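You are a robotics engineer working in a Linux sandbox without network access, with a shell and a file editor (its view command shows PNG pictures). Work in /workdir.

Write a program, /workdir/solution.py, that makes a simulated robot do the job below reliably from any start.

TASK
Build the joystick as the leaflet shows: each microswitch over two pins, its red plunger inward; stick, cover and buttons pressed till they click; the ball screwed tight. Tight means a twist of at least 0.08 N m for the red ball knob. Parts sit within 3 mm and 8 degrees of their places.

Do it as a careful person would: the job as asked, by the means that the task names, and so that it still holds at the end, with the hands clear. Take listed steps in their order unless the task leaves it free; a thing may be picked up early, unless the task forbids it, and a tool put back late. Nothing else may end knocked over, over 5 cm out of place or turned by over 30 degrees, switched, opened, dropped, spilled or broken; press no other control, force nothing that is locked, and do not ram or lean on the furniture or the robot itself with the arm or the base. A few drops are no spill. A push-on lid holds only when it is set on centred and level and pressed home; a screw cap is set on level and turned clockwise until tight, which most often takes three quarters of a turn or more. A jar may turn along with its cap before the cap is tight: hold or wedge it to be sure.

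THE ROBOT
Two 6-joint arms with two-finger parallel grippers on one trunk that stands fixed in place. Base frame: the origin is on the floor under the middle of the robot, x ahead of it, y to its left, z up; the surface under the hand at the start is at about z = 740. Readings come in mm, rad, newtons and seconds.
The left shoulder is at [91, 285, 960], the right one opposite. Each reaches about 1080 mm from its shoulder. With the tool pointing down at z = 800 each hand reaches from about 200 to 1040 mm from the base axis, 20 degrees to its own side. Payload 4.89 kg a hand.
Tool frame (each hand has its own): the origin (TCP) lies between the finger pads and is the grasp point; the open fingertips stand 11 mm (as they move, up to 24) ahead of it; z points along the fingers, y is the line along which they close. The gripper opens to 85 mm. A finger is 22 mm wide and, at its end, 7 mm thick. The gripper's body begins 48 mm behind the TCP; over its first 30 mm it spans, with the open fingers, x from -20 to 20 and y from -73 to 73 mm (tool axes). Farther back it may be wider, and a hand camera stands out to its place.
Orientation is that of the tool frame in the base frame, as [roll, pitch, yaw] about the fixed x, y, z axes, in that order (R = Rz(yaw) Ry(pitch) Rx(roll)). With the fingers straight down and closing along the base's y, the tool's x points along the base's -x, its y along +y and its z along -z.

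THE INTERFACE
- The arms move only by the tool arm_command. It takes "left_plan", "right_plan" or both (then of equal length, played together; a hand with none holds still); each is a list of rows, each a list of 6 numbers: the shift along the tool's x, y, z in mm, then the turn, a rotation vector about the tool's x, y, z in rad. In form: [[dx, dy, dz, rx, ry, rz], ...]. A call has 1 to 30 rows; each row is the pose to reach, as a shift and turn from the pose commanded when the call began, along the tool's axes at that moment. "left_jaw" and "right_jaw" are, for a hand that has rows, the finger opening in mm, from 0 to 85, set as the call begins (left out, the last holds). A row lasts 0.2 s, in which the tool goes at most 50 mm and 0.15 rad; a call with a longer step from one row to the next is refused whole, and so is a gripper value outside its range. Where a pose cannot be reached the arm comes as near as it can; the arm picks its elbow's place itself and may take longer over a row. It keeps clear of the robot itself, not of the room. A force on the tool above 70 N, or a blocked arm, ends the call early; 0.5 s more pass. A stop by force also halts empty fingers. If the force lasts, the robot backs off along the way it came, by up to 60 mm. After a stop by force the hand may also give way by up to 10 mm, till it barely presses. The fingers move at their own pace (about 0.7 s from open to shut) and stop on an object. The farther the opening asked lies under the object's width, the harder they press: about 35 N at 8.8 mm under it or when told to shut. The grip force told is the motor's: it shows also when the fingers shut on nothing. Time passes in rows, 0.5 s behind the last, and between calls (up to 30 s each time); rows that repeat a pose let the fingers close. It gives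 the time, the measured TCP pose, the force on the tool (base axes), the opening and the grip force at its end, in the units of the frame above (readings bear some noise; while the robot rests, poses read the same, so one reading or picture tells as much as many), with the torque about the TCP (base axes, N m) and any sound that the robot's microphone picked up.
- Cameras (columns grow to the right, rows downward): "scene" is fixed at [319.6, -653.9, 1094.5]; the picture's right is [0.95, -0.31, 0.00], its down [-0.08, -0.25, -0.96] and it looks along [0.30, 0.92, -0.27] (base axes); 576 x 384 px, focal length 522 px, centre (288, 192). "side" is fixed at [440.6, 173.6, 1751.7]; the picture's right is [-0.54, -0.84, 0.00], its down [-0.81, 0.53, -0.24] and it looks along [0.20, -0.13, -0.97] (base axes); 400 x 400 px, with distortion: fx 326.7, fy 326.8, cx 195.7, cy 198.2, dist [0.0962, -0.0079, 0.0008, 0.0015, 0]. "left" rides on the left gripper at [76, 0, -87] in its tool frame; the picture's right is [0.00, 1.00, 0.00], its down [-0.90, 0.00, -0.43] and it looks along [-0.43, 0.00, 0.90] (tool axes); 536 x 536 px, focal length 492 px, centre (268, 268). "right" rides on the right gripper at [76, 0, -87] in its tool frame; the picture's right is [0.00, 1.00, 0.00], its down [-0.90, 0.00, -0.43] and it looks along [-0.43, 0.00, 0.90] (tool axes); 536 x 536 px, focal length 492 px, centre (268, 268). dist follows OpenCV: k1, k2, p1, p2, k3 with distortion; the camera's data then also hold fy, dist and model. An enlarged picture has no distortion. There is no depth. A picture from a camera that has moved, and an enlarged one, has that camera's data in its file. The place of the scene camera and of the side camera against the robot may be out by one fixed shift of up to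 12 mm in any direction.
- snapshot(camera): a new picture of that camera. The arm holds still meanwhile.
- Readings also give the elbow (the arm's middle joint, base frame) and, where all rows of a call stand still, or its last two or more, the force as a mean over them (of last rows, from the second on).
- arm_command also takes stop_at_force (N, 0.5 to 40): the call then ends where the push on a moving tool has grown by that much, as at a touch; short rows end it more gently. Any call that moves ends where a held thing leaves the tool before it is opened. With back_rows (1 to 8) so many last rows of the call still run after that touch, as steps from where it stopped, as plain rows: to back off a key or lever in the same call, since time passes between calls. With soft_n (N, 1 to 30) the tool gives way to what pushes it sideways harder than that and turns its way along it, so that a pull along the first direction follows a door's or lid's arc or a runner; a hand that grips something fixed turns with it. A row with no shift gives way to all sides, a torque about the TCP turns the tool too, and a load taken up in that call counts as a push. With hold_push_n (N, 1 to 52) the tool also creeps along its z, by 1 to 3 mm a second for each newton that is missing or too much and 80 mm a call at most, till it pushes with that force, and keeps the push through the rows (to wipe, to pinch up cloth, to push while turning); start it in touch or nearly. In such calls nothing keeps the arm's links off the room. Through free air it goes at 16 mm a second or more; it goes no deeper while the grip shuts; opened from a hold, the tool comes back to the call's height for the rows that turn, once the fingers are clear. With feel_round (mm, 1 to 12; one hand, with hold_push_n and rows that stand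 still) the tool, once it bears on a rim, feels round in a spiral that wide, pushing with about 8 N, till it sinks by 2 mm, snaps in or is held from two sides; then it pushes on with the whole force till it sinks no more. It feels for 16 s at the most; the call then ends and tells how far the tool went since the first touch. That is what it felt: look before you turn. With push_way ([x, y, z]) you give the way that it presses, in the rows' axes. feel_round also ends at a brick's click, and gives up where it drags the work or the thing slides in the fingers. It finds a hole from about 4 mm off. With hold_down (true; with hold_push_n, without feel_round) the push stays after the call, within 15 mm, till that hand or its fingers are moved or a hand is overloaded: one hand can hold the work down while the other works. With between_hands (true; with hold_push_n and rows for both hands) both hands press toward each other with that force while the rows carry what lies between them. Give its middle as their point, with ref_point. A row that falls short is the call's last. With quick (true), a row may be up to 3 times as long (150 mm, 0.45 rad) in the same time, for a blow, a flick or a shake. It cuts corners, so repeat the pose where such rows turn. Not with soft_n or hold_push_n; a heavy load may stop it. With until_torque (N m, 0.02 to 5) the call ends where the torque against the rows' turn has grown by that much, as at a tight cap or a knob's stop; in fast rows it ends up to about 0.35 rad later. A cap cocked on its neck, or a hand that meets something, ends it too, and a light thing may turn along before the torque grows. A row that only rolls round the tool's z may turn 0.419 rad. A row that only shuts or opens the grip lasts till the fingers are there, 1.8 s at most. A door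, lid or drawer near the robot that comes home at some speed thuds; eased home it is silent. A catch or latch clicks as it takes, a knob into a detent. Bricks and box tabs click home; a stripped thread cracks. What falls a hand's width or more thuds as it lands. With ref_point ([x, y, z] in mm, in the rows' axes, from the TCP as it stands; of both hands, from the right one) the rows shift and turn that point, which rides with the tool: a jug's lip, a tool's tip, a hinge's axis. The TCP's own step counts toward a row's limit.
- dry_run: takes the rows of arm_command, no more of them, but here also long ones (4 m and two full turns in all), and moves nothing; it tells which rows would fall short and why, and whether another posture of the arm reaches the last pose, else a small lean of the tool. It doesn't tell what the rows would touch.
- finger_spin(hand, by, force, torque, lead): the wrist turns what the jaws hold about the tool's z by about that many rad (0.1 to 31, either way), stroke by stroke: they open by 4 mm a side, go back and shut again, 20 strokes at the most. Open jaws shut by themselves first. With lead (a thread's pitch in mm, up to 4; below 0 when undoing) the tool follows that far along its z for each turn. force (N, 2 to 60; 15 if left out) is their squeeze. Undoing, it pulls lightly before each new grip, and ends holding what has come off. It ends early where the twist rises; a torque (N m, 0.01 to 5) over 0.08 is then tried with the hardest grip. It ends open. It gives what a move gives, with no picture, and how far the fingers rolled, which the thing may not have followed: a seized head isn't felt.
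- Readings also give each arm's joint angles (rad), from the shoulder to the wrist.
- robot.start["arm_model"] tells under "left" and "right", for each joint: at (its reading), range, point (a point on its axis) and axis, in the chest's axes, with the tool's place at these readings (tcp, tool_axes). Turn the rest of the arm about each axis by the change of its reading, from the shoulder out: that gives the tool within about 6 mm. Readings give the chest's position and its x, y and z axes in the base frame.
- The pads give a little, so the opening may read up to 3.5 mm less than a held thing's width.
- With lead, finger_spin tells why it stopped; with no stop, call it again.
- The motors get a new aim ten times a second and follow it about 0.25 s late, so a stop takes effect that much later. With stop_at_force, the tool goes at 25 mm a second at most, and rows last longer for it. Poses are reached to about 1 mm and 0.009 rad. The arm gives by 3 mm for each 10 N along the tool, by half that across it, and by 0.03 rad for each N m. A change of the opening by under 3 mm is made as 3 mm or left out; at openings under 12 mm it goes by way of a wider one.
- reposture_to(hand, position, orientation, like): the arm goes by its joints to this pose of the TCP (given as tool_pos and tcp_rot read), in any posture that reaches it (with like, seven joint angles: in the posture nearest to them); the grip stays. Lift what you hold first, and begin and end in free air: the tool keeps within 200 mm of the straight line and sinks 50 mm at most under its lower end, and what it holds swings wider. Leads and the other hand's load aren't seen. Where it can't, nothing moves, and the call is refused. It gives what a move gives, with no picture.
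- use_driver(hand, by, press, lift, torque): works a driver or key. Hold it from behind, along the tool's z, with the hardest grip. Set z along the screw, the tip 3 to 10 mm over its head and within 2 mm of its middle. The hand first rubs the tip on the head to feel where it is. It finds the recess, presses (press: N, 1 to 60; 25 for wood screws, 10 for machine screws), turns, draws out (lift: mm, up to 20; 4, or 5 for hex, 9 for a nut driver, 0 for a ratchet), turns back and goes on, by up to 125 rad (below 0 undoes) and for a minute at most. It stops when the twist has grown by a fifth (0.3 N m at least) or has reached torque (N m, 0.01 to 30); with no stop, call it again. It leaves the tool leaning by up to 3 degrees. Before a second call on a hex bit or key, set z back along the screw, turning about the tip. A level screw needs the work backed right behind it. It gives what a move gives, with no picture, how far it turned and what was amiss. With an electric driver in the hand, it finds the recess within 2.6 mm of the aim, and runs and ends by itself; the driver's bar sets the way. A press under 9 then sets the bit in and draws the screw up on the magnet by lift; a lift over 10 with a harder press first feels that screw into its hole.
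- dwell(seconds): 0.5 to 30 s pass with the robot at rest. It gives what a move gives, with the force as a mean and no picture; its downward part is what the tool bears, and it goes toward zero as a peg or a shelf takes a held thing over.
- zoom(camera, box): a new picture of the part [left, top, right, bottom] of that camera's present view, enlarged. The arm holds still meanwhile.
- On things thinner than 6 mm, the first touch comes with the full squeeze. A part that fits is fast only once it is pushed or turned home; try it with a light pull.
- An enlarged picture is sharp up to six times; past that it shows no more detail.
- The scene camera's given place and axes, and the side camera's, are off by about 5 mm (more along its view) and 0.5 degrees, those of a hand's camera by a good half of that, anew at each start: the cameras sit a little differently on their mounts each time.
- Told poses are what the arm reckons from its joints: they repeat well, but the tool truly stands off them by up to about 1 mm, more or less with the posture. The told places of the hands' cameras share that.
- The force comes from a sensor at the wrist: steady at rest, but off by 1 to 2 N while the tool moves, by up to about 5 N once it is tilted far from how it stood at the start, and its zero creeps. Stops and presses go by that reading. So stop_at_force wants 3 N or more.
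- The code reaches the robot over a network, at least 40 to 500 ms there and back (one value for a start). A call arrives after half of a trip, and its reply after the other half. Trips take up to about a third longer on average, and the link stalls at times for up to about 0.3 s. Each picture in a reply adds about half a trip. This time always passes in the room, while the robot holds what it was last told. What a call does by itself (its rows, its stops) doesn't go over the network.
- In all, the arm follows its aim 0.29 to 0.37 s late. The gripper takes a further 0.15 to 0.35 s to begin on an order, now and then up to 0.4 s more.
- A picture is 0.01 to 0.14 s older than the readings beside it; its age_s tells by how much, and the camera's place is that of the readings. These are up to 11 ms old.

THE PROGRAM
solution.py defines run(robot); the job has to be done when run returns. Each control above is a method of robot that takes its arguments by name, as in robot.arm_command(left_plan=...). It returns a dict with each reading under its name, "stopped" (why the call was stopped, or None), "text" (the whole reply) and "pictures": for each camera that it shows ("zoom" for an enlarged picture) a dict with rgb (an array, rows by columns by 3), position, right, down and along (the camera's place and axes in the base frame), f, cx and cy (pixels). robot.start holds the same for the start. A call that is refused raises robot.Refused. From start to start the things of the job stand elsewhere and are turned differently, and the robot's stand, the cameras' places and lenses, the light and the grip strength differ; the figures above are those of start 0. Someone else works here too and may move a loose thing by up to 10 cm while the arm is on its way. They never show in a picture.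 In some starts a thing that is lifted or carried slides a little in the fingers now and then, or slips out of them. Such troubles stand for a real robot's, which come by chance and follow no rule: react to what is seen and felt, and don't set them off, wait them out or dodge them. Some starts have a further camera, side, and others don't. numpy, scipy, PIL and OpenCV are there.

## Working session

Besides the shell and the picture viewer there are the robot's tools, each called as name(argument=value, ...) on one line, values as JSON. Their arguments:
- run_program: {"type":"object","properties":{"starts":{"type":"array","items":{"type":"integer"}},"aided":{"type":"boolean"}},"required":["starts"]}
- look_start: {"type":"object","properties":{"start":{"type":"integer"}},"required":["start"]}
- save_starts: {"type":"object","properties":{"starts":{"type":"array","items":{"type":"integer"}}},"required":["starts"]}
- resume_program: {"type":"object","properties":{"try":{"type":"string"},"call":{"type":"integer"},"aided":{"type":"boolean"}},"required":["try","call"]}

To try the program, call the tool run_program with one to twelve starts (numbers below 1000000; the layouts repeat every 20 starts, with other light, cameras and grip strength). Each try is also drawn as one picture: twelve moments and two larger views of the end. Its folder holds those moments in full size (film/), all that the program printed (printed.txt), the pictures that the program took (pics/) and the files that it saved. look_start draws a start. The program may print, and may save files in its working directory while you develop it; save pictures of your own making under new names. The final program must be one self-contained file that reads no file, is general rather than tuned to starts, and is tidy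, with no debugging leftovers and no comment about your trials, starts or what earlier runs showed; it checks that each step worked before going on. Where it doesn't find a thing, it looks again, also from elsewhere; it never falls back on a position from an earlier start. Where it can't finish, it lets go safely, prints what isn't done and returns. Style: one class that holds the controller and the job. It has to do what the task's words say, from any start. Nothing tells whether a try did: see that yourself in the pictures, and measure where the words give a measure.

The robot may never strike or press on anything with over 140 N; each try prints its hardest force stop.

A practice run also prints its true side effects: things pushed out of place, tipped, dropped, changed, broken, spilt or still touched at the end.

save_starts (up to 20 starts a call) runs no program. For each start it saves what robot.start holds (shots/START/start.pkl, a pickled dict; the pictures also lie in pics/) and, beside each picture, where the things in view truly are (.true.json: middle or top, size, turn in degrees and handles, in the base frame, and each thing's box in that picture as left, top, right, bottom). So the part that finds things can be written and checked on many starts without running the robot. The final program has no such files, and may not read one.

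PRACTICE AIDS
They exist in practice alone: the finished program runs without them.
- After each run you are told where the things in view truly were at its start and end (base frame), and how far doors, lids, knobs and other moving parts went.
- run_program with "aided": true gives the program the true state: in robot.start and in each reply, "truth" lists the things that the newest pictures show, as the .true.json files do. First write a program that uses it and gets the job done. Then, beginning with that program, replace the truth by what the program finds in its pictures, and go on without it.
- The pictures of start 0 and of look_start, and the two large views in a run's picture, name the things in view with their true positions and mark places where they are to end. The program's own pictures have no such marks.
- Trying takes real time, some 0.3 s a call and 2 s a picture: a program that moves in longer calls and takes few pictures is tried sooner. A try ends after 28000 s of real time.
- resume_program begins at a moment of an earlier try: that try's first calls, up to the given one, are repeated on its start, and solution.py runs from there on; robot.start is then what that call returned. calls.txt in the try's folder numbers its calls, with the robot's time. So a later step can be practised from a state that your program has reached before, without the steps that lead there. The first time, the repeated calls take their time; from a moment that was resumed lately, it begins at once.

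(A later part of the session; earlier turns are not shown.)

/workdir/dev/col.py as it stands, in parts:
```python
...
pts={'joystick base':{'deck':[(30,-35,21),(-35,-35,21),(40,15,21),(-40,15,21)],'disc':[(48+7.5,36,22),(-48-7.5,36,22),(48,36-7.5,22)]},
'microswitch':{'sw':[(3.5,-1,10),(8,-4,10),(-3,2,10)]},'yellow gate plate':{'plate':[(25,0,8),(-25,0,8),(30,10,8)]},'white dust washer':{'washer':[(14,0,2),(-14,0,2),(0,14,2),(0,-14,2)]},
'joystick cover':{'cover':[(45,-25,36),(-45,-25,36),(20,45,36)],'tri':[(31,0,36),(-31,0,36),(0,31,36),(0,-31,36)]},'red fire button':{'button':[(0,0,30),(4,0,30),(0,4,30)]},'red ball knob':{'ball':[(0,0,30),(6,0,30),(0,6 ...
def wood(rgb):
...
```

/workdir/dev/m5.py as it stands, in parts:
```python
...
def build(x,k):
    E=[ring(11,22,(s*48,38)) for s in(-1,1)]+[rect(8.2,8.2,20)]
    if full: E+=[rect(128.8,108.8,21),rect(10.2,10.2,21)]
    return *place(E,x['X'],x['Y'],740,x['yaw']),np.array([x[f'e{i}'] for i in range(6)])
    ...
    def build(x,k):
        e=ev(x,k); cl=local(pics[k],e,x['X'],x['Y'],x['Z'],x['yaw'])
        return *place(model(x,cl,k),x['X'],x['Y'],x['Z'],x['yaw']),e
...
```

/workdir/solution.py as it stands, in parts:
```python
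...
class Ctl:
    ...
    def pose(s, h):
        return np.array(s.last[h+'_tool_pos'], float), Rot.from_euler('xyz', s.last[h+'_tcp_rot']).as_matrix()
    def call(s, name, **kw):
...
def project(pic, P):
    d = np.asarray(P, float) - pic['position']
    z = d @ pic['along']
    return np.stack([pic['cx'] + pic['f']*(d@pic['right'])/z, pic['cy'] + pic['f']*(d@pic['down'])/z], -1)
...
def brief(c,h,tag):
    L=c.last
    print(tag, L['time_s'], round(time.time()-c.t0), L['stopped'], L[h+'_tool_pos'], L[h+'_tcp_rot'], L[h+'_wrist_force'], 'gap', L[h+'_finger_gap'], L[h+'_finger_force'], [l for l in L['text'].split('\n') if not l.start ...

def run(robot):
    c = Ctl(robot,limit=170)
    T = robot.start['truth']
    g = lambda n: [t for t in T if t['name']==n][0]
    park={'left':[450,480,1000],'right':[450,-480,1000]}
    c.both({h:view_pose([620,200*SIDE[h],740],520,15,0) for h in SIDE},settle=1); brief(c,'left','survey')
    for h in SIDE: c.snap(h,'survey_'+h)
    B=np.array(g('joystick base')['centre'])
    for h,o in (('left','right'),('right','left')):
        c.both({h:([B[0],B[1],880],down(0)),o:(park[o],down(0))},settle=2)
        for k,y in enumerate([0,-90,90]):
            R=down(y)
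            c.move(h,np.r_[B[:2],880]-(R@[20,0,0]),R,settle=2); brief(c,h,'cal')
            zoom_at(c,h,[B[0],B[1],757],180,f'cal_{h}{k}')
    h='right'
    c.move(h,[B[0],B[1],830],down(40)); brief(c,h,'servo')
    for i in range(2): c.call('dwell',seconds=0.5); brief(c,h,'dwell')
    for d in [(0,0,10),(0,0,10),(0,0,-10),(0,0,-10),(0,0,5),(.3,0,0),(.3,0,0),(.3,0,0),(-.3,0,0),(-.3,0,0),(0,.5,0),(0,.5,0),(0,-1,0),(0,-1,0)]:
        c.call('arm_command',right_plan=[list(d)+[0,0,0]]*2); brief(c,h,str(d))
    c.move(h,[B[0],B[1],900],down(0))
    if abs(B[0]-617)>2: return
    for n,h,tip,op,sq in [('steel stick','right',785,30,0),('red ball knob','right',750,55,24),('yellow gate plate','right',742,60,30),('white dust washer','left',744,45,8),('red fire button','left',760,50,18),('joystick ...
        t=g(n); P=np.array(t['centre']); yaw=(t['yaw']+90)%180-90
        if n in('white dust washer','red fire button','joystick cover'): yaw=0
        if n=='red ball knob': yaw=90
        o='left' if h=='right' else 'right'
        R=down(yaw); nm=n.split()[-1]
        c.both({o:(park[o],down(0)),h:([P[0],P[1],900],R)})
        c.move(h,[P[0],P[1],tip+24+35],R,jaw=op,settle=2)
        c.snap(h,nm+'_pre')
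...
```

View /workdir/pics/p1.png

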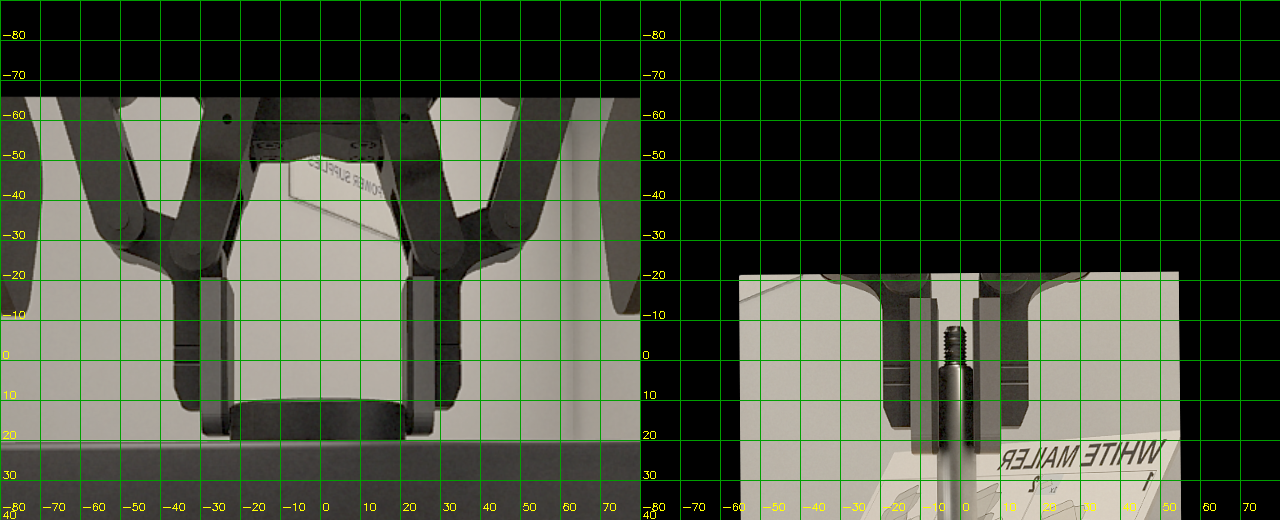

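```bash
mkdir -p /workdir/src; cd /workdir/src; cat > a_head.py <<'E'
"""Builds the joystick kit with two arms, guided by the hand cameras.

Lengths are in mm, angles in rad, poses are 4 x 4 matrices. A part's own frame has its origin
under its middle, with z up when the part stands as it is built in.
"""
from types import SimpleNamespace

import cv2
import numpy as np
from scipy.optimize import least_squares
from scipy.spatial.transform import Rotation

TABLE = 740.0
SIDE = {"left": 1, "right": -1}
FINGERS_DOWN = np.diag([-1.0, 1.0, -1.0, 1.0])
PICTURE = 536


# ---------------------------------------------------------------- poses

def frame(x=0.0, y=0.0, z=0.0, yaw=0.0, pitch=0.0, roll=0.0):
    pose = np.eye(4)
    pose[:3, :3] = Rotation.from_euler("xyz", [roll, pitch, yaw]).as_matrix()
    pose[:3, 3] = x, y, z
    return pose


def inverse(pose):
    return np.linalg.inv(pose)


def carry(pose, points):
    return np.asarray(points, float) @ pose[:3, :3].T + pose[:3, 3]


def raised(pose, height):
    return frame(z=height) @ pose


def from_steps(steps):
    """The pose (or poses) of a shift and a rotation vector."""
    steps = np.asarray(steps, float)
    pose = np.tile(np.eye(4), steps.shape[:-1] + (1, 1))
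    pose[..., :3, :3] = Rotation.from_rotvec(steps[..., 3:]).as_matrix()
    pose[..., :3, 3] = steps[..., :3]
    return pose


def to_steps(pose):
    return np.r_[pose[:3, 3], Rotation.from_matrix(pose[:3, :3]).as_rotvec()]


def wrap(angle):
    return (angle + np.pi) % (2 * np.pi) - np.pi


def heading(pose):
    return np.arctan2(-pose[0, 1], pose[1, 1])


def apart(a, b):
    """The distance of two poses as seen from above."""
    return np.linalg.norm(a[:2, 3] - b[:2, 3])


def lean(pose):
    return np.arccos(min(1.0, abs(pose[2, 2])))
E
cat > b_shapes.py <<'E'


# ---------------------------------------------------------------- the shapes of the kit

# What tells the inside of an edge from its outside, as weights on red, green and blue.
EITHER, LIGHTER, DARKER, REDDER, YELLOWER, GREYER = range(6)
CONTRASTS = np.array([[0, 0, 0], [.33, .33, .33], [-.33, -.33, -.33], [.7, -.5, -.2],
                      [.4, .4, -.8], [-.7, 0, .7]], np.float32)
# An edge shows always, or only on the side that is turned to, or away from, the camera.
ALWAYS, NEAR, FAR = 0, 1, -1
QUARTERS = np.arange(4) * np.pi / 2


def circle(radius, x=0.0, y=0.0, count=16):
    turn = np.arange(count) * 2 * np.pi / count
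    return np.c_[x + radius * np.cos(turn), y + radius * np.sin(turn)]


def oblong(length, width, x=0.0, y=0.0):
    return np.array([[-1, -1], [1, -1], [1, 1], [-1, 1]]) * [length / 2, width / 2] + [x, y]


def turned(points, yaw):
    return np.asarray(points, float) @ frame(yaw=yaw)[:2, :2].T


def along(corners, spacing, margin=0.0):
    """Points and directions along a closed outline, leaving a margin at each corner."""
    points, directions = [], []
    for a, b in zip(corners, np.roll(corners, -1, axis=0)):
        length = np.linalg.norm(b - a)
        count = max(1, round((length - 2 * margin) / spacing))
        reach = margin + (np.arange(count) + 0.5) * (length - 2 * margin) / count
        points.append(a + np.outer(reach, (b - a) / length))
        directions.append(np.tile((b - a) / length, (count, 1)))
    return np.vstack(points), np.vstack(directions)


def edge(corners, z, contrast, side=ALWAYS, spacing=2.0, margin=0.0):
    """Edge samples, each a row of: point, direction (inside on its left), contrast, side."""
    points, directions = along(corners, spacing, margin)
    ones = np.ones(len(points))
    return np.c_[points, z * ones, directions, 0 * ones, contrast * ones, side * ones]


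def rim(radius, z, contrast, side=ALWAYS, x=0.0, y=0.0, count=32):
    corners = circle(radius / np.cos(np.pi / count), x, y, count)
    return edge(corners, z, contrast, side, spacing=1e3)


def patch(length, width, spacing, x=0.0, y=0.0):
    axes = [np.linspace(-s / 2, s / 2, max(2, round(s / spacing) + 1)) for s in (length, width)]
    return np.stack(np.meshgrid(*axes), -1).reshape(-1, 2) + [x, y]


def fence(length, width, spacing, x=0.0, y=0.0):
    return along(oblong(length, width, x, y), spacing)[0]


def prism(corners, bottom, top):
    """An upright convex solid: its corners, the planes that bound it and points on its skin."""
    def at(points, z):
        return np.c_[points, np.full(len(points), z)]
    _, directions = along(corners, 1e3)
    normals = np.c_[directions[:, 1], -directions[:, 0]]
    planes = np.r_[np.c_[at(normals, 0), -(normals * corners).sum(1)],
                   [[0, 0, 1, -top], [0, 0, -1, bottom]]]
    outline = np.r_[corners, along(corners, 6)[0]]
    levels = np.linspace(bottom, top, 2 + int((top - bottom) / 10))
    return SimpleNamespace(corners=np.r_[at(corners, bottom), at(corners, top)], planes=planes,
                           skin=np.vstack([at(outline, z) for z in levels]))


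def shape(solids, edges=(), drums=(), ball=None, colours=(), grid=1.5, period=2 * np.pi):
    """A part's model.

    drums are upright cylinders whose flanks show: (x, y, radius, bottom, top, contrast).
    colours tell what a view from above shows: (colour, heights, points); with several heights
    the colour may lie at any one of them. After the turn period the part looks the same.
    """
    skin = np.vstack([solid.skin for solid in solids])
    return SimpleNamespace(solids=solids, edges=np.vstack([np.empty((0, 8)), *edges]),
                           drums=list(drums), ball=ball, colours=colours, grid=grid, period=period,
                           skin=skin, height=skin[:, 2].max(),
                           radius=np.linalg.norm(skin[:, :2], axis=1).max())


DECK = 21.0
PINS = [turned(pin, yaw) for yaw in QUARTERS for pin in ((4.5, -16.5), (-16.5, -25.5))]
FIRE = [(-48.0, 38.0), (48.0, 38.0)]
ARROWS = [turned([(28, -5.2), (37.3, 0), (28, 5.2)], yaw) for yaw in QUARTERS]

SHAPES = {
    "base": shape(
        [prism(oblong(140, 120), 0, 11), prism(oblong(131, 111), 11, DECK - 0.3),
         *(prism(circle(3, x, 0, 8), DECK, 43) for x in (-48, 48)),
         *(prism(circle(1.2, *pin, 4), DECK, 29) for pin in PINS)],
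        [*(rim(11, z, REDDER, side, *at) for at in FIRE for z, side in ((22, FAR), (DECK, NEAR))),
         edge(oblong(133.3, 113.3), 18.75, LIGHTER, spacing=6, margin=3),
         edge(oblong(128.8, 108.8), DECK, EITHER, spacing=9, margin=3),
         edge(oblong(8.2, 8.2), 20, DARKER, NEAR, spacing=1.2, margin=1),
         edge(oblong(8.2, 8.2), 20, DARKER, FAR, spacing=1.2, margin=1)],
        drums=[(*pin, 1.4, 22, 27, DARKER) for pin in PINS],
        colours=[*(("reddish", [22], circle(7.7, *at, 8)) for at in FIRE),
                 ("light", [DECK], np.r_[patch(116, 20, 15, 0, -36), patch(56, 10, 14, 0, 46)]),
                 ("table", [0, DECK], fence(156, 136, 25))],
        grid=2.0),
    "switch": shape(
        [prism(oblong(28, 16), 0, 10.3), prism(oblong(4.5, 2.4, 6, 9.2), 2.7, 7.6)],
        [edge(oblong(28, 16), 10.3, EITHER, margin=1.8),
         edge(oblong(28, 16), 0, DARKER, NEAR, spacing=3, margin=1.8),
         rim(1.65, 10.3, DARKER, x=10.5, y=4.5, count=16),
         rim(1.65, 10.3, DARKER, x=-10.5, y=-4.5, count=16),
         edge(oblong(3.45, 4.6, 5.15, 5.75), 10.3, REDDER, spacing=0.8, margin=0.5)[:-11],
         edge(oblong(3.45, 4.6, 5.15, 5.75), 10.3, REDDER, spacing=0.8, margin=0.5)[-4:]],
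        colours=[("reddish", [10.3], np.array([[5.2, 5.8], [5.2, 7]])),
                 ("dark", [10.3], np.r_[patch(23, 2, 4, 0, -4.8), patch(9, 2, 4, -7, 4.8),
                                        patch(2, 9, 4, 11, 0)]),
                 ("table", [0, 10.3], fence(35, 23, 6))],
        grid=1.0),
    "stick": shape(
        [prism(oblong(7.8, 7.8), 0, 9.5), prism(oblong(20, 20), 9.5, 18),
         prism(circle(4.9, count=12), 18, 64), prism(circle(2.8, count=8), 64, 75)],
        [edge(oblong(20.1, 20.1), 18, EITHER, spacing=1.3, margin=1),
         edge(oblong(20.1, 20.1), 9.5, EITHER, NEAR, margin=1),
         rim(2, 76, EITHER, count=16)],
        drums=[(0, 0, 5, 24, 62, EITHER), (0, 0, 2.93, 67, 74, EITHER)],
        colours=[("light", [18], fence(15, 15, 4)), ("table", [9.5, 18], fence(28, 28, 6))],
        grid=1.0, period=np.pi / 2),
    "plate": shape(
        [prism(oblong(112, 40), 0, 8)],
        [edge(oblong(112, 40), 8, EITHER, spacing=4, margin=5),
         edge(oblong(112, 40), 0, EITHER, NEAR, spacing=8, margin=5),
         rim(8.9, 8, EITHER, count=24),
         *(rim(3.3, 8, EITHER, x=x, count=16) for x in (-48, 48))],
        colours=[("yellow", [8], fence(104, 32, 10)), ("table", [0, 8], fence(121, 49, 12))],
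        grid=2.0, period=np.pi),
    "cover": shape(
        [prism(oblong(138, 118), 0, 35.5), prism(circle(22), 35.5, 47.5)],
        [*(edge(arrow, 36, REDDER, spacing=1.3, margin=1.2) for arrow in ARROWS),
         *(rim(11.8, 36, EITHER, x=x, y=y, count=24) for x, y in FIRE),
         rim(10, 48, EITHER, count=24),
         edge(oblong(139.2, 119.2), 35.4, EITHER, FAR, spacing=7, margin=6),
         edge(oblong(140, 120), 0, DARKER, NEAR, spacing=12, margin=6)],
        colours=[("warm", [36], np.array([turned([31, 0], yaw) for yaw in QUARTERS])),
                 ("dark", [36], np.r_[fence(128, 108, 14), circle(16, count=6),
                                      circle(32, count=8)[1::2]]),
                 ("white", [36], patch(40, 3, 3, 0, -49)),
                 ("table", [0, 36], fence(154, 134, 20))],
        grid=2.0),
    "button": shape(
        [prism(circle(11.2), 0, 19), prism(circle(13.8), 19, 26), prism(circle(9.8), 26, 30)],
        [rim(14, 26, REDDER, FAR, count=48), rim(14, 19, EITHER, NEAR),
         rim(11.4, 1, REDDER, NEAR, count=48), rim(10, 29.8, EITHER, count=24)],
        drums=[(0, 0, 11.4, 2, 17, REDDER), (0, 0, 14, 19.5, 25.5, REDDER)],
        colours=[("red", [26], np.r_[circle(11.5), circle(6, count=6)]),
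                 ("table", [5, 26], circle(16.5))],
        period=0),
    "washer": shape(
        [prism(circle(18.8), 0, 2), prism(circle(8.8), 2, 11.5)],
        [rim(19, 2, GREYER, FAR, count=48), rim(19, 2, LIGHTER, NEAR, count=48),
         rim(5.42, 12, DARKER), rim(8.4, 12, EITHER, NEAR)],
        colours=[("light", [2], circle(15.5)), ("table", [1], circle(23))],
        period=0),
    "ball": shape(
        [prism(circle(9), 0, 5), prism(circle(17.5), 5, 36)],
        ball=(18.5, 17.5),
        colours=[("red", [18.5], np.r_[circle(15.5), circle(8, count=6)]),
                 ("table", [18.5], circle(23))],
        period=0),
    "holder": shape(
        [prism(oblong(44, 44), 0, 14)],
        [edge(oblong(43.6, 43.6), 14, EITHER, spacing=3, margin=2),
         edge(oblong(9, 9), 13, DARKER, spacing=1.5, margin=1)],
        colours=[("reddish", [14], fence(36, 36, 8)), ("table", [0, 14], fence(53, 53, 10))],
        period=np.pi / 2),
    "pack": shape(
        [prism(oblong(88, 52), 0, 26)],
        [edge(oblong(87, 51), 25.5, EITHER, FAR, spacing=4, margin=4),
         edge(oblong(88, 52), 0, DARKER, NEAR, spacing=4, margin=4)],
        colours=[("reddish", [26], patch(60, 4, 10, 0, 14)),
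                 ("dark", [26], fence(83, 47, 10)), ("table", [0, 26], fence(100, 64, 14))],
        grid=2.0),
}


# ---------------------------------------------------------------- the hand

def fingertip(gap):
    """How far the fingertips stand ahead of the TCP at this opening."""
    return np.sqrt(57.15 ** 2 - (gap / 2 - 5.3) ** 2) - 32.4


def hand_boxes(gap):
    """The hand in its tool frame as boxes (low corner, high corner): fingers first."""
    tip, inner = fingertip(gap), gap / 2
    boxes = []
    for half_x, near, far, low, high in ((11.3, 0, 7, 0, 39), (7.5, 7, 14.5, 7, 42),
                                         (16, 0, 35, 41, 62)):
        for side in (-1, 1):
            y = sorted((side * (inner + near), side * (inner + far)))
            boxes.append([[-half_x, y[0], tip - high], [half_x, y[1], tip - low]])
    span = max(68, inner + 35)
    boxes += [[[-20, -span, -100], [20, span, -46]], [[-42, -42, -260], [42, 42, -62]],
              [[40, -26, -125], [106, 26, -66]]]
    return np.array(boxes)


def box_corners(box):
    return np.array([[x, y, z] for x in box[:, 0] for y in box[:, 1] for z in box[:, 2]])


def clearance(boxes, pose, points):
    """The least distance between boxes that stand at this pose and a cloud of points."""
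    local = carry(inverse(pose), points)
    local = local[np.abs(local[:, :2]).max(1) < 150][:, None]
    outside = np.maximum(boxes[:, 0] - local, local - boxes[:, 1])
    distance = np.linalg.norm(np.maximum(outside, 0), axis=2) + np.minimum(outside.max(2), 0)
    return distance.min(initial=100.0)
E
cat > c_vision.py <<'E'


# ---------------------------------------------------------------- pictures

def make_view(picture, tool, mount, gap, wood):
    """A hand camera's picture with its place, and with a mask of what the fingers hide."""
    view = SimpleNamespace(rgb=picture["rgb"].astype(np.float32), tool=tool, camera=tool @ mount,
                           f=picture["f"], centre=np.array([picture["cx"], picture["cy"]]) - 0.5,
                           gap=gap, wood=wood, slopes={}, colours=None,
                           hidden=np.zeros(picture["rgb"].shape[:2], np.uint8))
    view.brightness = np.sqrt(cv2.GaussianBlur(view.rgb.mean(2), (0, 0), 4) + 10)
    for box in hand_boxes(gap)[:6]:
        mask_out(view, carry(tool, box_corners(box + [[-1.5, -0.7, 0], [1.5, 0.7, 1.5]])))
    return view


def project(view, points):
    local = (points - view.camera[:3, 3]) @ view.camera[:3, :3]
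    return local[..., :2] / np.maximum(local[..., 2:], 1) * view.f + view.centre


def mask_out(view, corners):
    hull = cv2.convexHull(np.clip(project(view, corners), -2e4, 2e4).round().astype(np.int32))
    cv2.fillConvexPoly(view.hidden, hull, 1)


def sample(image, pixels, outside=0.0):
    return cv2.remap(image, pixels.astype(np.float32), None, cv2.INTER_LINEAR,
                     borderMode=cv2.BORDER_CONSTANT, borderValue=outside)


def log_colour(rgb):
    """Brightness, red over green and green over blue, as logarithms."""
    red, green, blue = cv2.split(np.log(cv2.GaussianBlur(rgb.astype(np.float32), (0, 0), 0.7) + 8))
    return green, red - green, green - blue


def wood_colour(rgb):
    """The table top's colour, which serves as the camera's white balance."""
    light, red, yellow = log_colour(rgb)
    wood = (red > 0.03) & (red < 0.55) & (yellow > 0.18) & (yellow < 0.7) & (light > 3.8)
    return np.array([np.median(channel[wood]) for channel in (light, red, yellow)])


def colour_maps(view):
    """For each colour that the shapes name, how well every pixel fits it (0 to 1)."""
    def ramp(values, start, end):
        return np.clip((values - start) / (end - start), 0, 1)

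    if view.colours is None:
        light, red, yellow = (c - np.float32(w) for c, w in zip(log_colour(view.rgb), view.wood))
        cool = -(0.16 * red + 0.25 * yellow) / 0.088
        wood = ramp(cool, 0.65, 0.4) * ramp(red, 0.2, 0.1) * ramp(yellow, 0.25, 0.13)
        weight = wood * (view.hidden == 0)
        total, count = (cv2.blur(cv2.blur(image, (91, 91)), (91, 91))
                        for image in (light * weight, weight))
        light = light - total / (count + 0.02)
        blue = ramp(cool, 1.45, 1.8) * ramp(light, -0.9, -0.6)
        grey = ramp(cool, 0.4, 0.7) * ramp(red, 0.06, -0.03) * (1 - blue)
        pure = ramp(red, 0.25, 0.45)
        view.colours = {
            "table": np.maximum(wood, blue),
            "dark": grey * ramp(light, 0.08, -0.12),
            "light": grey * ramp(light, -0.15, 0.05),
            "white": 0.35 + 0.65 * grey * ramp(light, -0.3, -0.05),
            "red": pure,
            "reddish": np.maximum(pure, ramp(red - 0.64 * yellow, 0.08, 0.2)),
            "warm": ramp(cool, 0.6, 0.2) * ramp(light, -0.8, -0.5),
            "yellow": ramp(yellow, 0.1, 0.22) * ramp(red, 0.25, 0.15) * ramp(light, -0.4, -0.1)}
        for image in view.colours.values():
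            image[view.hidden > 0] = 0.4
    return view.colours


def search_colours(view, model, centre, reach, floor=TABLE):
    """The best places for a model near centre, by its colours: a list of (score, pose)."""
    probes = [np.linalg.norm(points, axis=1).max() for _, _, points in model.colours]
    border = int(max(probes) / model.grid) + 2
    half = int(reach / model.grid) + border
    ticks = np.arange(-half, half + 1) * model.grid
    x, y = np.meshgrid(centre[0] + ticks, centre[1] + ticks)
    layers = [np.max([sample(colour_maps(view)[colour],
                             project(view, np.stack([x, y, np.full_like(x, floor + z)], -1)), 0.4)
                      for z in heights], axis=0) for colour, heights, _ in model.colours]

    size = 2 * int(probes[0] / model.grid) + 3
    likely = cv2.dilate(layers[0], np.ones((size, size), np.uint8)) > 0.6
    likely[:border] = likely[-border:] = likely[:, :border] = likely[:, -border:] = False
    count = max(1, int(model.period * model.radius / model.grid / 2))
    yaws = np.arange(count) * model.period / count
    cell, turn = (a.ravel() for a in np.meshgrid(np.flatnonzero(likely), np.arange(count)))
    score = np.ones(len(cell), np.float32)
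    for layer, (_, _, points) in zip(layers, model.colours):
        shifts = np.array([np.round(turned(points, yaw) / model.grid) for yaw in yaws], int)
        match = sum(layer.ravel()[cell + shift[turn]] for shift in (shifts @ [1, len(ticks)]).T)
        match = match / len(points)
        keep = match > 0.45
        cell, turn, score = cell[keep], turn[keep], (score * match)[keep]

    found = []
    while len(cell) and len(found) < 8:
        best = score.argmax()
        at = x.flat[cell[best]], y.flat[cell[best]]
        found.append((score[best] ** (1 / len(layers)), frame(*at, floor, yaws[turn[best]])))
        keep = np.hypot(x.flat[cell] - at[0], y.flat[cell] - at[1]) > 0.9 * model.radius
        cell, turn, score = cell[keep], turn[keep], score[keep]
    return found


def outline(model, eye):
    """A model's edge samples for a camera at eye, with the contours of its round bodies."""
    edges = model.edges
    facing = ((eye[:2] - edges[:, :2]) * edges[:, [4, 3]] * [1, -1]).sum(1)
    rows = [edges[edges[:, 7] * facing >= 0, :7]]
    for x, y, radius, bottom, top, contrast in model.drums:
        distance = np.hypot(eye[0] - x, eye[1] - y)
        if distance > max(2 * radius, 0.15 * abs(eye[2] - top)):
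            levels = np.linspace(bottom, top, int((top - bottom) / 2.5) + 1)
            for side in (-1, 1):
                turn = np.arctan2(eye[1] - y, eye[0] - x) + side * np.arccos(radius / distance)
                flank = x + radius * np.cos(turn), y + radius * np.sin(turn)
                rows.append([[*flank, z, 0, 0, side, contrast] for z in levels])
    if model.ball:
        height, radius = model.ball
        sight = eye - [0, 0, height]
        ratio = radius / np.linalg.norm(sight)
        axes = Rotation.align_vectors([sight], [[0, 0, 1]])[0]
        ring = rim(radius * np.sqrt(1 - ratio ** 2), radius * ratio, REDDER, count=64)
        rows.append(np.c_[axes.apply(ring[:, :3]) + [0, 0, height], axes.apply(ring[:, 3:6]),
                          ring[:, 6]])
    return np.vstack(rows)


def shadowed(points, eye, planes):
    """Which points a convex solid, given by its planes, hides from the eye."""
    start = points @ planes[:, :3].T + planes[:, 3] + 0.25
    change = (eye - points) @ planes[:, :3].T
    crossing = -start / np.where(np.abs(change) < 1e-9, 1e-9, change)
    enter = np.where(change <= -1e-9, crossing, 0).max(1, initial=0)
    leave = np.where(change > -1e-9, crossing, 1).min(1, initial=1)
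    return enter < leave


def visible_edges(view, parts, others=(), held=False):
    """Points, directions and contrasts of what a view shows of parts, each a (model, pose)."""
    eye = view.camera[:3, 3]
    rows = []
    for model, pose in parts:
        local = outline(model, carry(inverse(pose), eye))
        rows.append(np.c_[carry(pose, local[:, :3]), local[:, 3:6] @ pose[:3, :3].T, local[:, 6]])
    rows = np.vstack(rows)
    pixels = project(view, rows[:, :3])
    shown = (np.abs(pixels - PICTURE / 2) < PICTURE / 2 - 4).all(1)
    free = sample(view.hidden, pixels[None])[0] == 0
    if held:
        in_tool = carry(inverse(view.tool), rows[:, :3])
        free |= np.abs(in_tool[:, 1]) < view.gap / 2 - 0.7
    rows = rows[shown & free]
    for model, pose in [*parts, *others]:
        if model.ball and len(parts) == 1 and model is parts[0][0]:
            continue
        for solid in model.solids:
            rows = rows[~shadowed(rows[:, :3], eye, solid.planes @ inverse(pose))]
    return rows[:, :3], rows[:, 3:6], CONTRASTS[rows[:, 6].astype(int)]


def outward(view, points, directions):
    """The pixels of edge points and the normals there that point out of the part."""
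    pixels = project(view, points)
    tangent = project(view, points + 0.1 * directions) - pixels
    tangent /= np.linalg.norm(tangent, axis=-1, keepdims=True) + 1e-9
    return pixels, tangent[..., ::-1] * [-1, 1]


def edge_strength(view, blur, pixels, normals, contrasts):
    """The height of the colour step across pixels, in the sense that contrasts asks for."""
    if blur not in view.slopes:
        smooth = cv2.GaussianBlur(view.rgb, (0, 0), blur)
        view.slopes[blur] = [cv2.Sobel(smooth, -1, *order, scale=np.hypot(blur, 0.8) / 3.2)
                             for order in ((1, 0), (0, 1))]
    normals = normals.astype(np.float32)
    step = sum(sample(slope, pixels) * normals[..., [axis]]
               for axis, slope in enumerate(view.slopes[blur]))
    return np.where(contrasts.any(-1), np.maximum(0, -(step * contrasts).sum(-1)),
                    np.sqrt((step ** 2).mean(-1)))


def edge_offsets(view, pixels, normals, contrasts, reach):
    """How far along its normal each expected edge is truly seen; NaN where it is not."""
    ticks = np.arange(-round(2 * reach) - 1, round(2 * reach) + 2) / 2
    line = pixels[:, None] + ticks[:, None] * normals[:, None]
    strength = np.mean([edge_strength(view, 0.8, line + shift * normals[:, None, ::-1] * [1, -1],
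                                      normals[:, None], contrasts[:, None])
                        for shift in (-1.2, 0, 1.2)], axis=0)
    strength /= sample(view.brightness, pixels[:, None], 10.0)
    before, middle, after = strength[:, :-2], strength[:, 1:-1], strength[:, 2:]
    peaks = (middle >= before) & (middle > after) & (middle > 0.55)
    rank = peaks * middle / (middle + 2) * np.exp(-(ticks[1:-1] / reach) ** 2)
    best = np.arange(len(pixels)), rank.argmax(1)
    bend = np.minimum(before[best] - 2 * middle[best] + after[best], -1e-6)
    offsets = ticks[1:-1][best[1]] + np.clip((before[best] - after[best]) / bend, -1, 1) / 4
    return np.where(peaks[best], offsets, np.nan)


def fit_edges(view, parts, pivot, spread, others=(), held=False):
    """Moves parts as one body onto their edges in the view.

    spread holds the likely error of each shift and turn about the frame pivot. Returns the
    motion, and the share of the expected edges that the view then bears out.
    """
    def motion(steps):
        return pivot @ from_steps(steps) @ inverse(pivot)

    def edges_at(steps):
        moved = [(model, motion(steps) @ pose) for model, pose in parts]
        return visible_edges(view, moved, others, held)

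    spread = np.asarray(spread, float) + 1e-6
    steps = np.zeros(6)
    points, directions, contrasts = edges_at(steps)
    if len(points) < 20:
        return np.eye(4), 0.0
    scale = view.f / np.linalg.norm(points.mean(0) - view.camera[:3, 3])
    lever = np.linalg.norm(points - pivot[:3, 3], axis=1).mean()
    doubt = scale * max(spread[:3].max(), lever * spread[3:].max())

    # Random trials, drawn ever closer round the best ones, bring the edges within reach.
    random = np.random.default_rng(0)
    few = slice(None, None, len(points) // 150 + 1)
    trials = np.r_[[steps], random.normal(size=(1200, 6)) * spread]
    for width in (0.3, 0.15, 0.07, 0.04):
        moves = motion(trials)
        turns = moves[:, :3, :3].transpose(0, 2, 1)
        pixels, normals = outward(view, points[few] @ turns + moves[:, None, :3, 3],
                                  directions[few] @ turns)
        blur = float(np.clip(round(width * doubt / 2), 1, 5))
        strength = edge_strength(view, blur, pixels, normals, contrasts[few])
        strength /= sample(view.brightness, pixels, 10.0)
        score = (strength / (strength + 2)).mean(1) - 0.002 * ((trials / spread) ** 2).sum(1)
        best = trials[np.argsort(-score)[:12]]
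        trials = np.r_[best, np.repeat(best, 30, 0) + random.normal(size=(360, 6)) * spread * width]
    steps = best[0]

    tolerance = max(1.0, 0.2 * scale)
    for reach in tolerance * np.array([3.5, 3, 2.5, 2, 2, 1.5, 1.5]):
        points, directions, contrasts = edges_at(steps)
        if len(points) < 20:
            return np.eye(4), 0.0
        pixels, normals = outward(view, points, directions)
        offsets = edge_offsets(view, pixels, normals, contrasts, reach)
        back = carry(inverse(motion(steps)), points)
        slopes = np.array([((project(view, carry(motion(steps + 1e-2 * d), back)) - pixels)
                            * normals).sum(1) * 1e2 for d in np.diag(spread)]).T
        weight = np.nan_to_num(1 / (1 + (3 * offsets / reach) ** 2)) * 7 / np.sqrt(len(points))
        weight /= 0.3 * tolerance
        change = np.linalg.lstsq(np.r_[slopes * weight[:, None], np.eye(6)],
                                 np.r_[np.nan_to_num(offsets) * weight, -steps / spread],
                                 rcond=None)[0]
        steps = steps + change * spread
    return motion(steps), float(np.mean(np.abs(offsets) < tolerance))


def fit_standing(view, kind, pose, shift=2.0, turn=0.06, others=()):
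    """The pose of an upright part that is expected near pose, and the edges' support for it."""
    model = SHAPES[kind]
    spread = [shift, shift, 0.5, 0, 0, turn if model.period else 0]
    motion, support = fit_edges(view, [(model, pose)], pose, spread, others)
    return motion @ pose, support
E
cat > ../dev/build.sh <<'E'
#!/bin/bash
# build.sh [devtail]: concatenates the sources into solution.py
cd /workdir; cat src/?_*.py > solution.py; cp solution.py dev/sol.py
if [ -n "$1" ]; then cat dev/$1 >> solution.py; fi
python3 -m py_compile solution.py
E
chmod +x ../dev/build.sh; cat > ../dev/off.py <<'E'
import json,pickle,numpy as np,cv2,time,glob
import sol
from sol import *
NOM=np.eye(4); NOM[:3,:3]=np.c_[[0,1,0],[-.9031,0,-.4294],[-.4294,0,.9031]]; NOM[:3,3]=[76.3,0,-87]
def told(pic):
    T=np.eye(4); T[:3,:3]=np.c_[pic['right'],pic['down'],pic['along']]; T[:3,3]=pic['position']; return T
def toolof(r,h): return frame(*r[h+'_tool_pos'],*r[h+'_tcp_rot'][::-1])
def load(name):
    d=json.load(open(name+'.json')); p={k:(np.array(v) if isinstance(v,list) else v) for k,v in d.items()}
    p['rgb']=cv2.imread(name+'.png')[...,::-1].copy(); return p
def viewof(pic,r,h,e=np.zeros(6),wood=None):
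    tool=toolof(r,h); return make_view(pic,tool,inverse(tool)@told(pic)@from_steps(e),r[h+'_finger_gap'],wood if wood is not None else wood_colour(pic['rgb']))
def draw(view,parts,held=False,others=(),im=None,col=(0,255,0)):
    if im is None:
        im=(255*(view.rgb[...,::-1]/255.)**.6).astype(np.uint8).copy()
        cs,_=cv2.findContours(view.hidden,cv2.RETR_LIST,cv2.CHAIN_APPROX_NONE); cv2.drawContours(im,cs,-1,(255,128,0),1)
    if parts:
        P,T,C=visible_edges(view,parts,others,held)
        if len(P):
            u,n=outward(view,P,T); sc=view.f/np.linalg.norm(P.mean(0)-view.camera[:3,3]); tol=max(1,.2*sc); off=edge_offsets(view,u,n,C,1.5*tol)
            for q,o in zip(u,off): cv2.circle(im,(int(q[0]*16),int(q[1]*16)),14,col if abs(o)<tol else (0,0,255),-1,cv2.LINE_AA,4)
    return im
def sheet(ims,out,cols=4,scale=1):
    ims=list(ims)
    while len(ims)%cols: ims.append(ims[0]*0)
    a=np.vstack([np.hstack(ims[i:i+cols]) for i in range(0,len(ims),cols)])
    cv2.imwrite(out,cv2.resize(a,None,fx=scale,fy=scale,interpolation=cv2.INTER_AREA))
NAMES={'joystick base':'base','microswitch':'switch','yellow gate plate':'plate','white dust washer':'washer','steel stick':'stick','joystick cover':'cover','red fire button':'button','red ball knob':'ball','pink stick holder':'holder','black memory pack':'pack'}
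def truth(s):
    T={}
    for f in glob.glob(f'/workdir/shots/{s%20}/pics/*.true.json'):
        for t in json.load(open(f))['things']:
            if t['name'] in NAMES:
                k=NAMES[t['name']]; P=frame(*t['centre'][:2],740,np.radians(t['yaw']))@{'switch':frame(3.5,-1.2),'base':frame(0,-2)}.get(k,np.eye(4))
                T[(k,tuple(t['centre']))]=(k,P)
    return list(T.values())
E
cat > ../dev/t1.py <<'E'
from off import *
V=[]
for s in(10,4,11):
    for h in SIDE:
        p=load(f'../runs/005_start{s}/survey_{h}'); V.append((s,h,viewof(p,p['read'],h)))
for s in range(20):
    st=pickle.load(open(f'../shots/{s}/start.pkl','rb')); V.append((s,'right',viewof(st['pictures']['right'],st,'right')))
res={}
t0=time.time(); tt={}
for s,h,v in V:
    T=truth(s); c=v.camera[:3,3]+v.camera[:3,2]*(v.camera[2,3]-740)/-v.camera[2,2]
    for k,m in SHAPES.items():
        t1=time.time(); F=search_colours(v,m,c,330); tt[k]=tt.get(k,0)+time.time()-t1
        hit=set()
        for sc,P in F:
            if sc<.55: continue
            P2,sup=fit_standing(v,k,P)
            d=[(apart(P2,Q),i) for i,(n,Q) in enumerate(T) if n==k]; d,i=min(d) if d else (99,0)
            ye=abs(wrap((heading(P2)-heading(T[i][1]))*2*np.pi/m.period))*m.period/2/np.pi if m.period else 0
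            good=d<9 and ye<.2
            if good: hit.add(i)
            near=min((apart(P2,Q),n) for n,Q in T)
            res.setdefault((k,good),[]).append((round(float(sc),2),round(sup,2),s,h[0])+(() if good else (near[1] if near[0]<30 else '-',)))
        for i,(n,Q) in enumerate(T):
            if n==k and i not in hit:
                u=project(v,carry(Q,m.skin))
                if (abs(u-268)<262).all() and sample(v.hidden,u[None]).max()==0: print('missed',s,h,k,Q[:2,3].round())
print(time.time()-t0,{k:round(v/len(V),2) for k,v in tt.items()})
for k in sorted(res):
    r=sorted(res[k],key=lambda a:a[0]*a[1],reverse=not k[1]); print(k,len(r),r[:6])
E
cd ../dev; ./build.sh; python3 t1.py
```

```text
missed 12 right stick [601. -78.]
166.2800543308258 {'base': 0.55, 'switch': 0.18, 'stick': 0.24, 'plate': 0.08, 'cover': 2.85, 'button': 0.04, 'washer': 0.03, 'ball': 0.03, 'holder': 0.07, 'pack': 0.18}
('ball', np.False_) 19 [(0.87, 0.31, 11, 'l', 'button'), (0.84, 0.31, 11, 'l', 'button'), (0.85, 0.3, 9, 'r', 'button'), (0.8, 0.25, 10, 'l', 'button'), (0.77, 0.25, 10, 'l', 'button'), (0.7, 0.27, 4, 'l', 'button')]
('ball', True) 21 [(0.56, 0.06, 19, 'r'), (0.58, 0.06, 2, 'r'), (0.56, 0.09, 12, 'r'), (0.56, 0.11, 12, 'r'), (0.55, 0.37, 14, 'r'), (0.58, 0.38, 11, 'l')]
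('base', np.False_) 6 [(0.67, 0.26, 6, 'r', '-'), (0.81, 0.2, 4, 'r', '-'), (0.63, 0.25, 4, 'l', 'ball'), (0.58, 0.27, 17, 'r', '-'), (0.71, 0.2, 9, 'r', '-'), (0.56, 0.13, 14, 'r', '-')]
('base', np.True_) 7 [(0.92, 0.63, 17, 'r'), (0.96, 0.64, 1, 'r'), (0.94, 0.77, 10, 'r'), (0.94, 0.78, 19, 'r'), (1.0, 0.77, 4, 'l'), (0.91, 0.86, 2, 'r')]
('button', np.False_) 77 [(0.67, 0.62, 10, 'r', 'ball'), (0.91, 0.44, 16, 'r', 'ball'), (0.76, 0.44, 3, 'r', 'ball'), (0.84, 0.38, 7, 'r', 'ball'), (0.84, 0.37, 11, 'l', 'ball'), (0.69, 0.44, 4, 'r', 'ball')]
('button', True) 17 [(0.61, 0.19, 10, 'l'), (0.58, 0.2, 10, 'l'), (0.59, 0.2, 10, 'l'), (0.58, 0.23, 9, 'r'), (0.56, 0.26, 10, 'l'), (0.66, 0.23, 11, 'l')]
('cover', np.False_) 8 [(0.63, 0.22, 4, 'l', '-'), (0.6, 0.2, 10, 'l', '-'), (0.59, 0.2, 10, 'l', '-'), (0.58, 0.2, 10, 'l', '-'), (0.62, 0.13, 11, 'r', '-'), (0.6, 0.12, 11, 'l', '-')]
('cover', np.True_) 3 [(0.86, 0.98, 11, 'l'), (0.93, 1.0, 4, 'l'), (0.99, 0.98, 10, 'l')]
('holder', np.False_) 82 [(1.0, 1.0, 4, 'r', '-'), (1.0, 1.0, 12, 'r', '-'), (0.82, 1.0, 4, 'l', '-'), (0.71, 0.9, 5, 'r', '-'), (0.75, 0.8, 18, 'r', 'holder'), (0.68, 0.64, 14, 'r', 'ball')]
('holder', np.True_) 17 [(1.0, 1.0, 10, 'r'), (1.0, 1.0, 11, 'r'), (1.0, 1.0, 0, 'r'), (1.0, 1.0, 1, 'r'), (1.0, 1.0, 2, 'r'), (1.0, 1.0, 3, 'r')]
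('pack', False) 9 [(0.94, 1.0, 4, 'r', '-'), (0.93, 1.0, 4, 'r', '-'), (0.58, 0.74, 13, 'r', '-'), (0.55, 0.74, 3, 'r', '-'), (0.57, 0.26, 12, 'r', '-'), (0.57, 0.2, 9, 'r', '-')]
('pack', np.True_) 20 [(0.99, 0.0, 5, 'r'), (0.74, 0.0, 9, 'r'), (0.87, 0.0, 10, 'r'), (0.96, 0.0, 16, 'r'), (0.58, 0.95, 1, 'r'), (0.79, 0.94, 11, 'r')]
('plate', np.False_) 21 [(0.68, 0.53, 13, 'r', '-'), (0.68, 0.52, 19, 'r', '-'), (0.59, 0.58, 0, 'r', '-'), (0.57, 0.6, 4, 'r', '-'), (0.59, 0.53, 12, 'r', '-'), (0.68, 0.45, 10, 'r', '-')]
('plate', np.True_) 12 [(0.57, 0.0, 11, 'r'), (0.67, 0.89, 7, 'r'), (0.7, 0.91, 11, 'l'), (0.72, 1.0, 13, 'r'), (1.0, 0.8, 1, 'r'), (0.84, 1.0, 0, 'r')]
('stick', np.False_) 195 [(0.68, 1.0, 4, 'l', '-'), (0.79, 0.73, 16, 'r', '-'), (0.7, 0.77, 10, 'r', '-'), (0.84, 0.63, 12, 'r', '-'), (0.81, 0.65, 3, 'r', '-'), (0.81, 0.63, 10, 'l', '-')]
('stick', np.True_) 13 [(0.9, 0.83, 4, 'l'), (0.92, 0.83, 7, 'r'), (0.84, 0.94, 8, 'r'), (0.92, 0.86, 2, 'r'), (0.92, 0.93, 4, 'r'), (0.97, 0.89, 1, 'r')]
('switch', np.False_) 124 [(0.78, 0.59, 4, 'r', '-'), (0.63, 0.7, 4, 'l', '-'), (0.65, 0.62, 0, 'r', 'pack'), (0.79, 0.51, 6, 'r', '-'), (0.82, 0.47, 11, 'r', 'pack'), (0.79, 0.48, 1, 'r', '-')]
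('switch', np.True_) 55 [(0.99, 0.62, 10, 'r'), (0.9, 0.69, 11, 'r'), (0.86, 0.73, 17, 'r'), (0.99, 0.64, 11, 'r'), (0.92, 0.75, 0, 'r'), (0.86, 0.81, 16, 'r')]
('washer', np.False_) 177 [(0.67, 0.6, 3, 'r', '-'), (0.65, 0.6, 16, 'r', '-'), (0.68, 0.48, 11, 'r', '-'), (0.56, 0.52, 10, 'r', '-'), (0.67, 0.42, 11, 'l', '-'), (0.68, 0.4, 9, 'r', '-')]
('washer', True) 19 [(0.78, 1.0, 10, 'r'), (1.0, 0.84, 3, 'r'), (1.0, 0.9, 17, 'r'), (1.0, 0.94, 13, 'r'), (1.0, 0.94, 18, 'r'), (1.0, 0.95, 16, 'r')]
```

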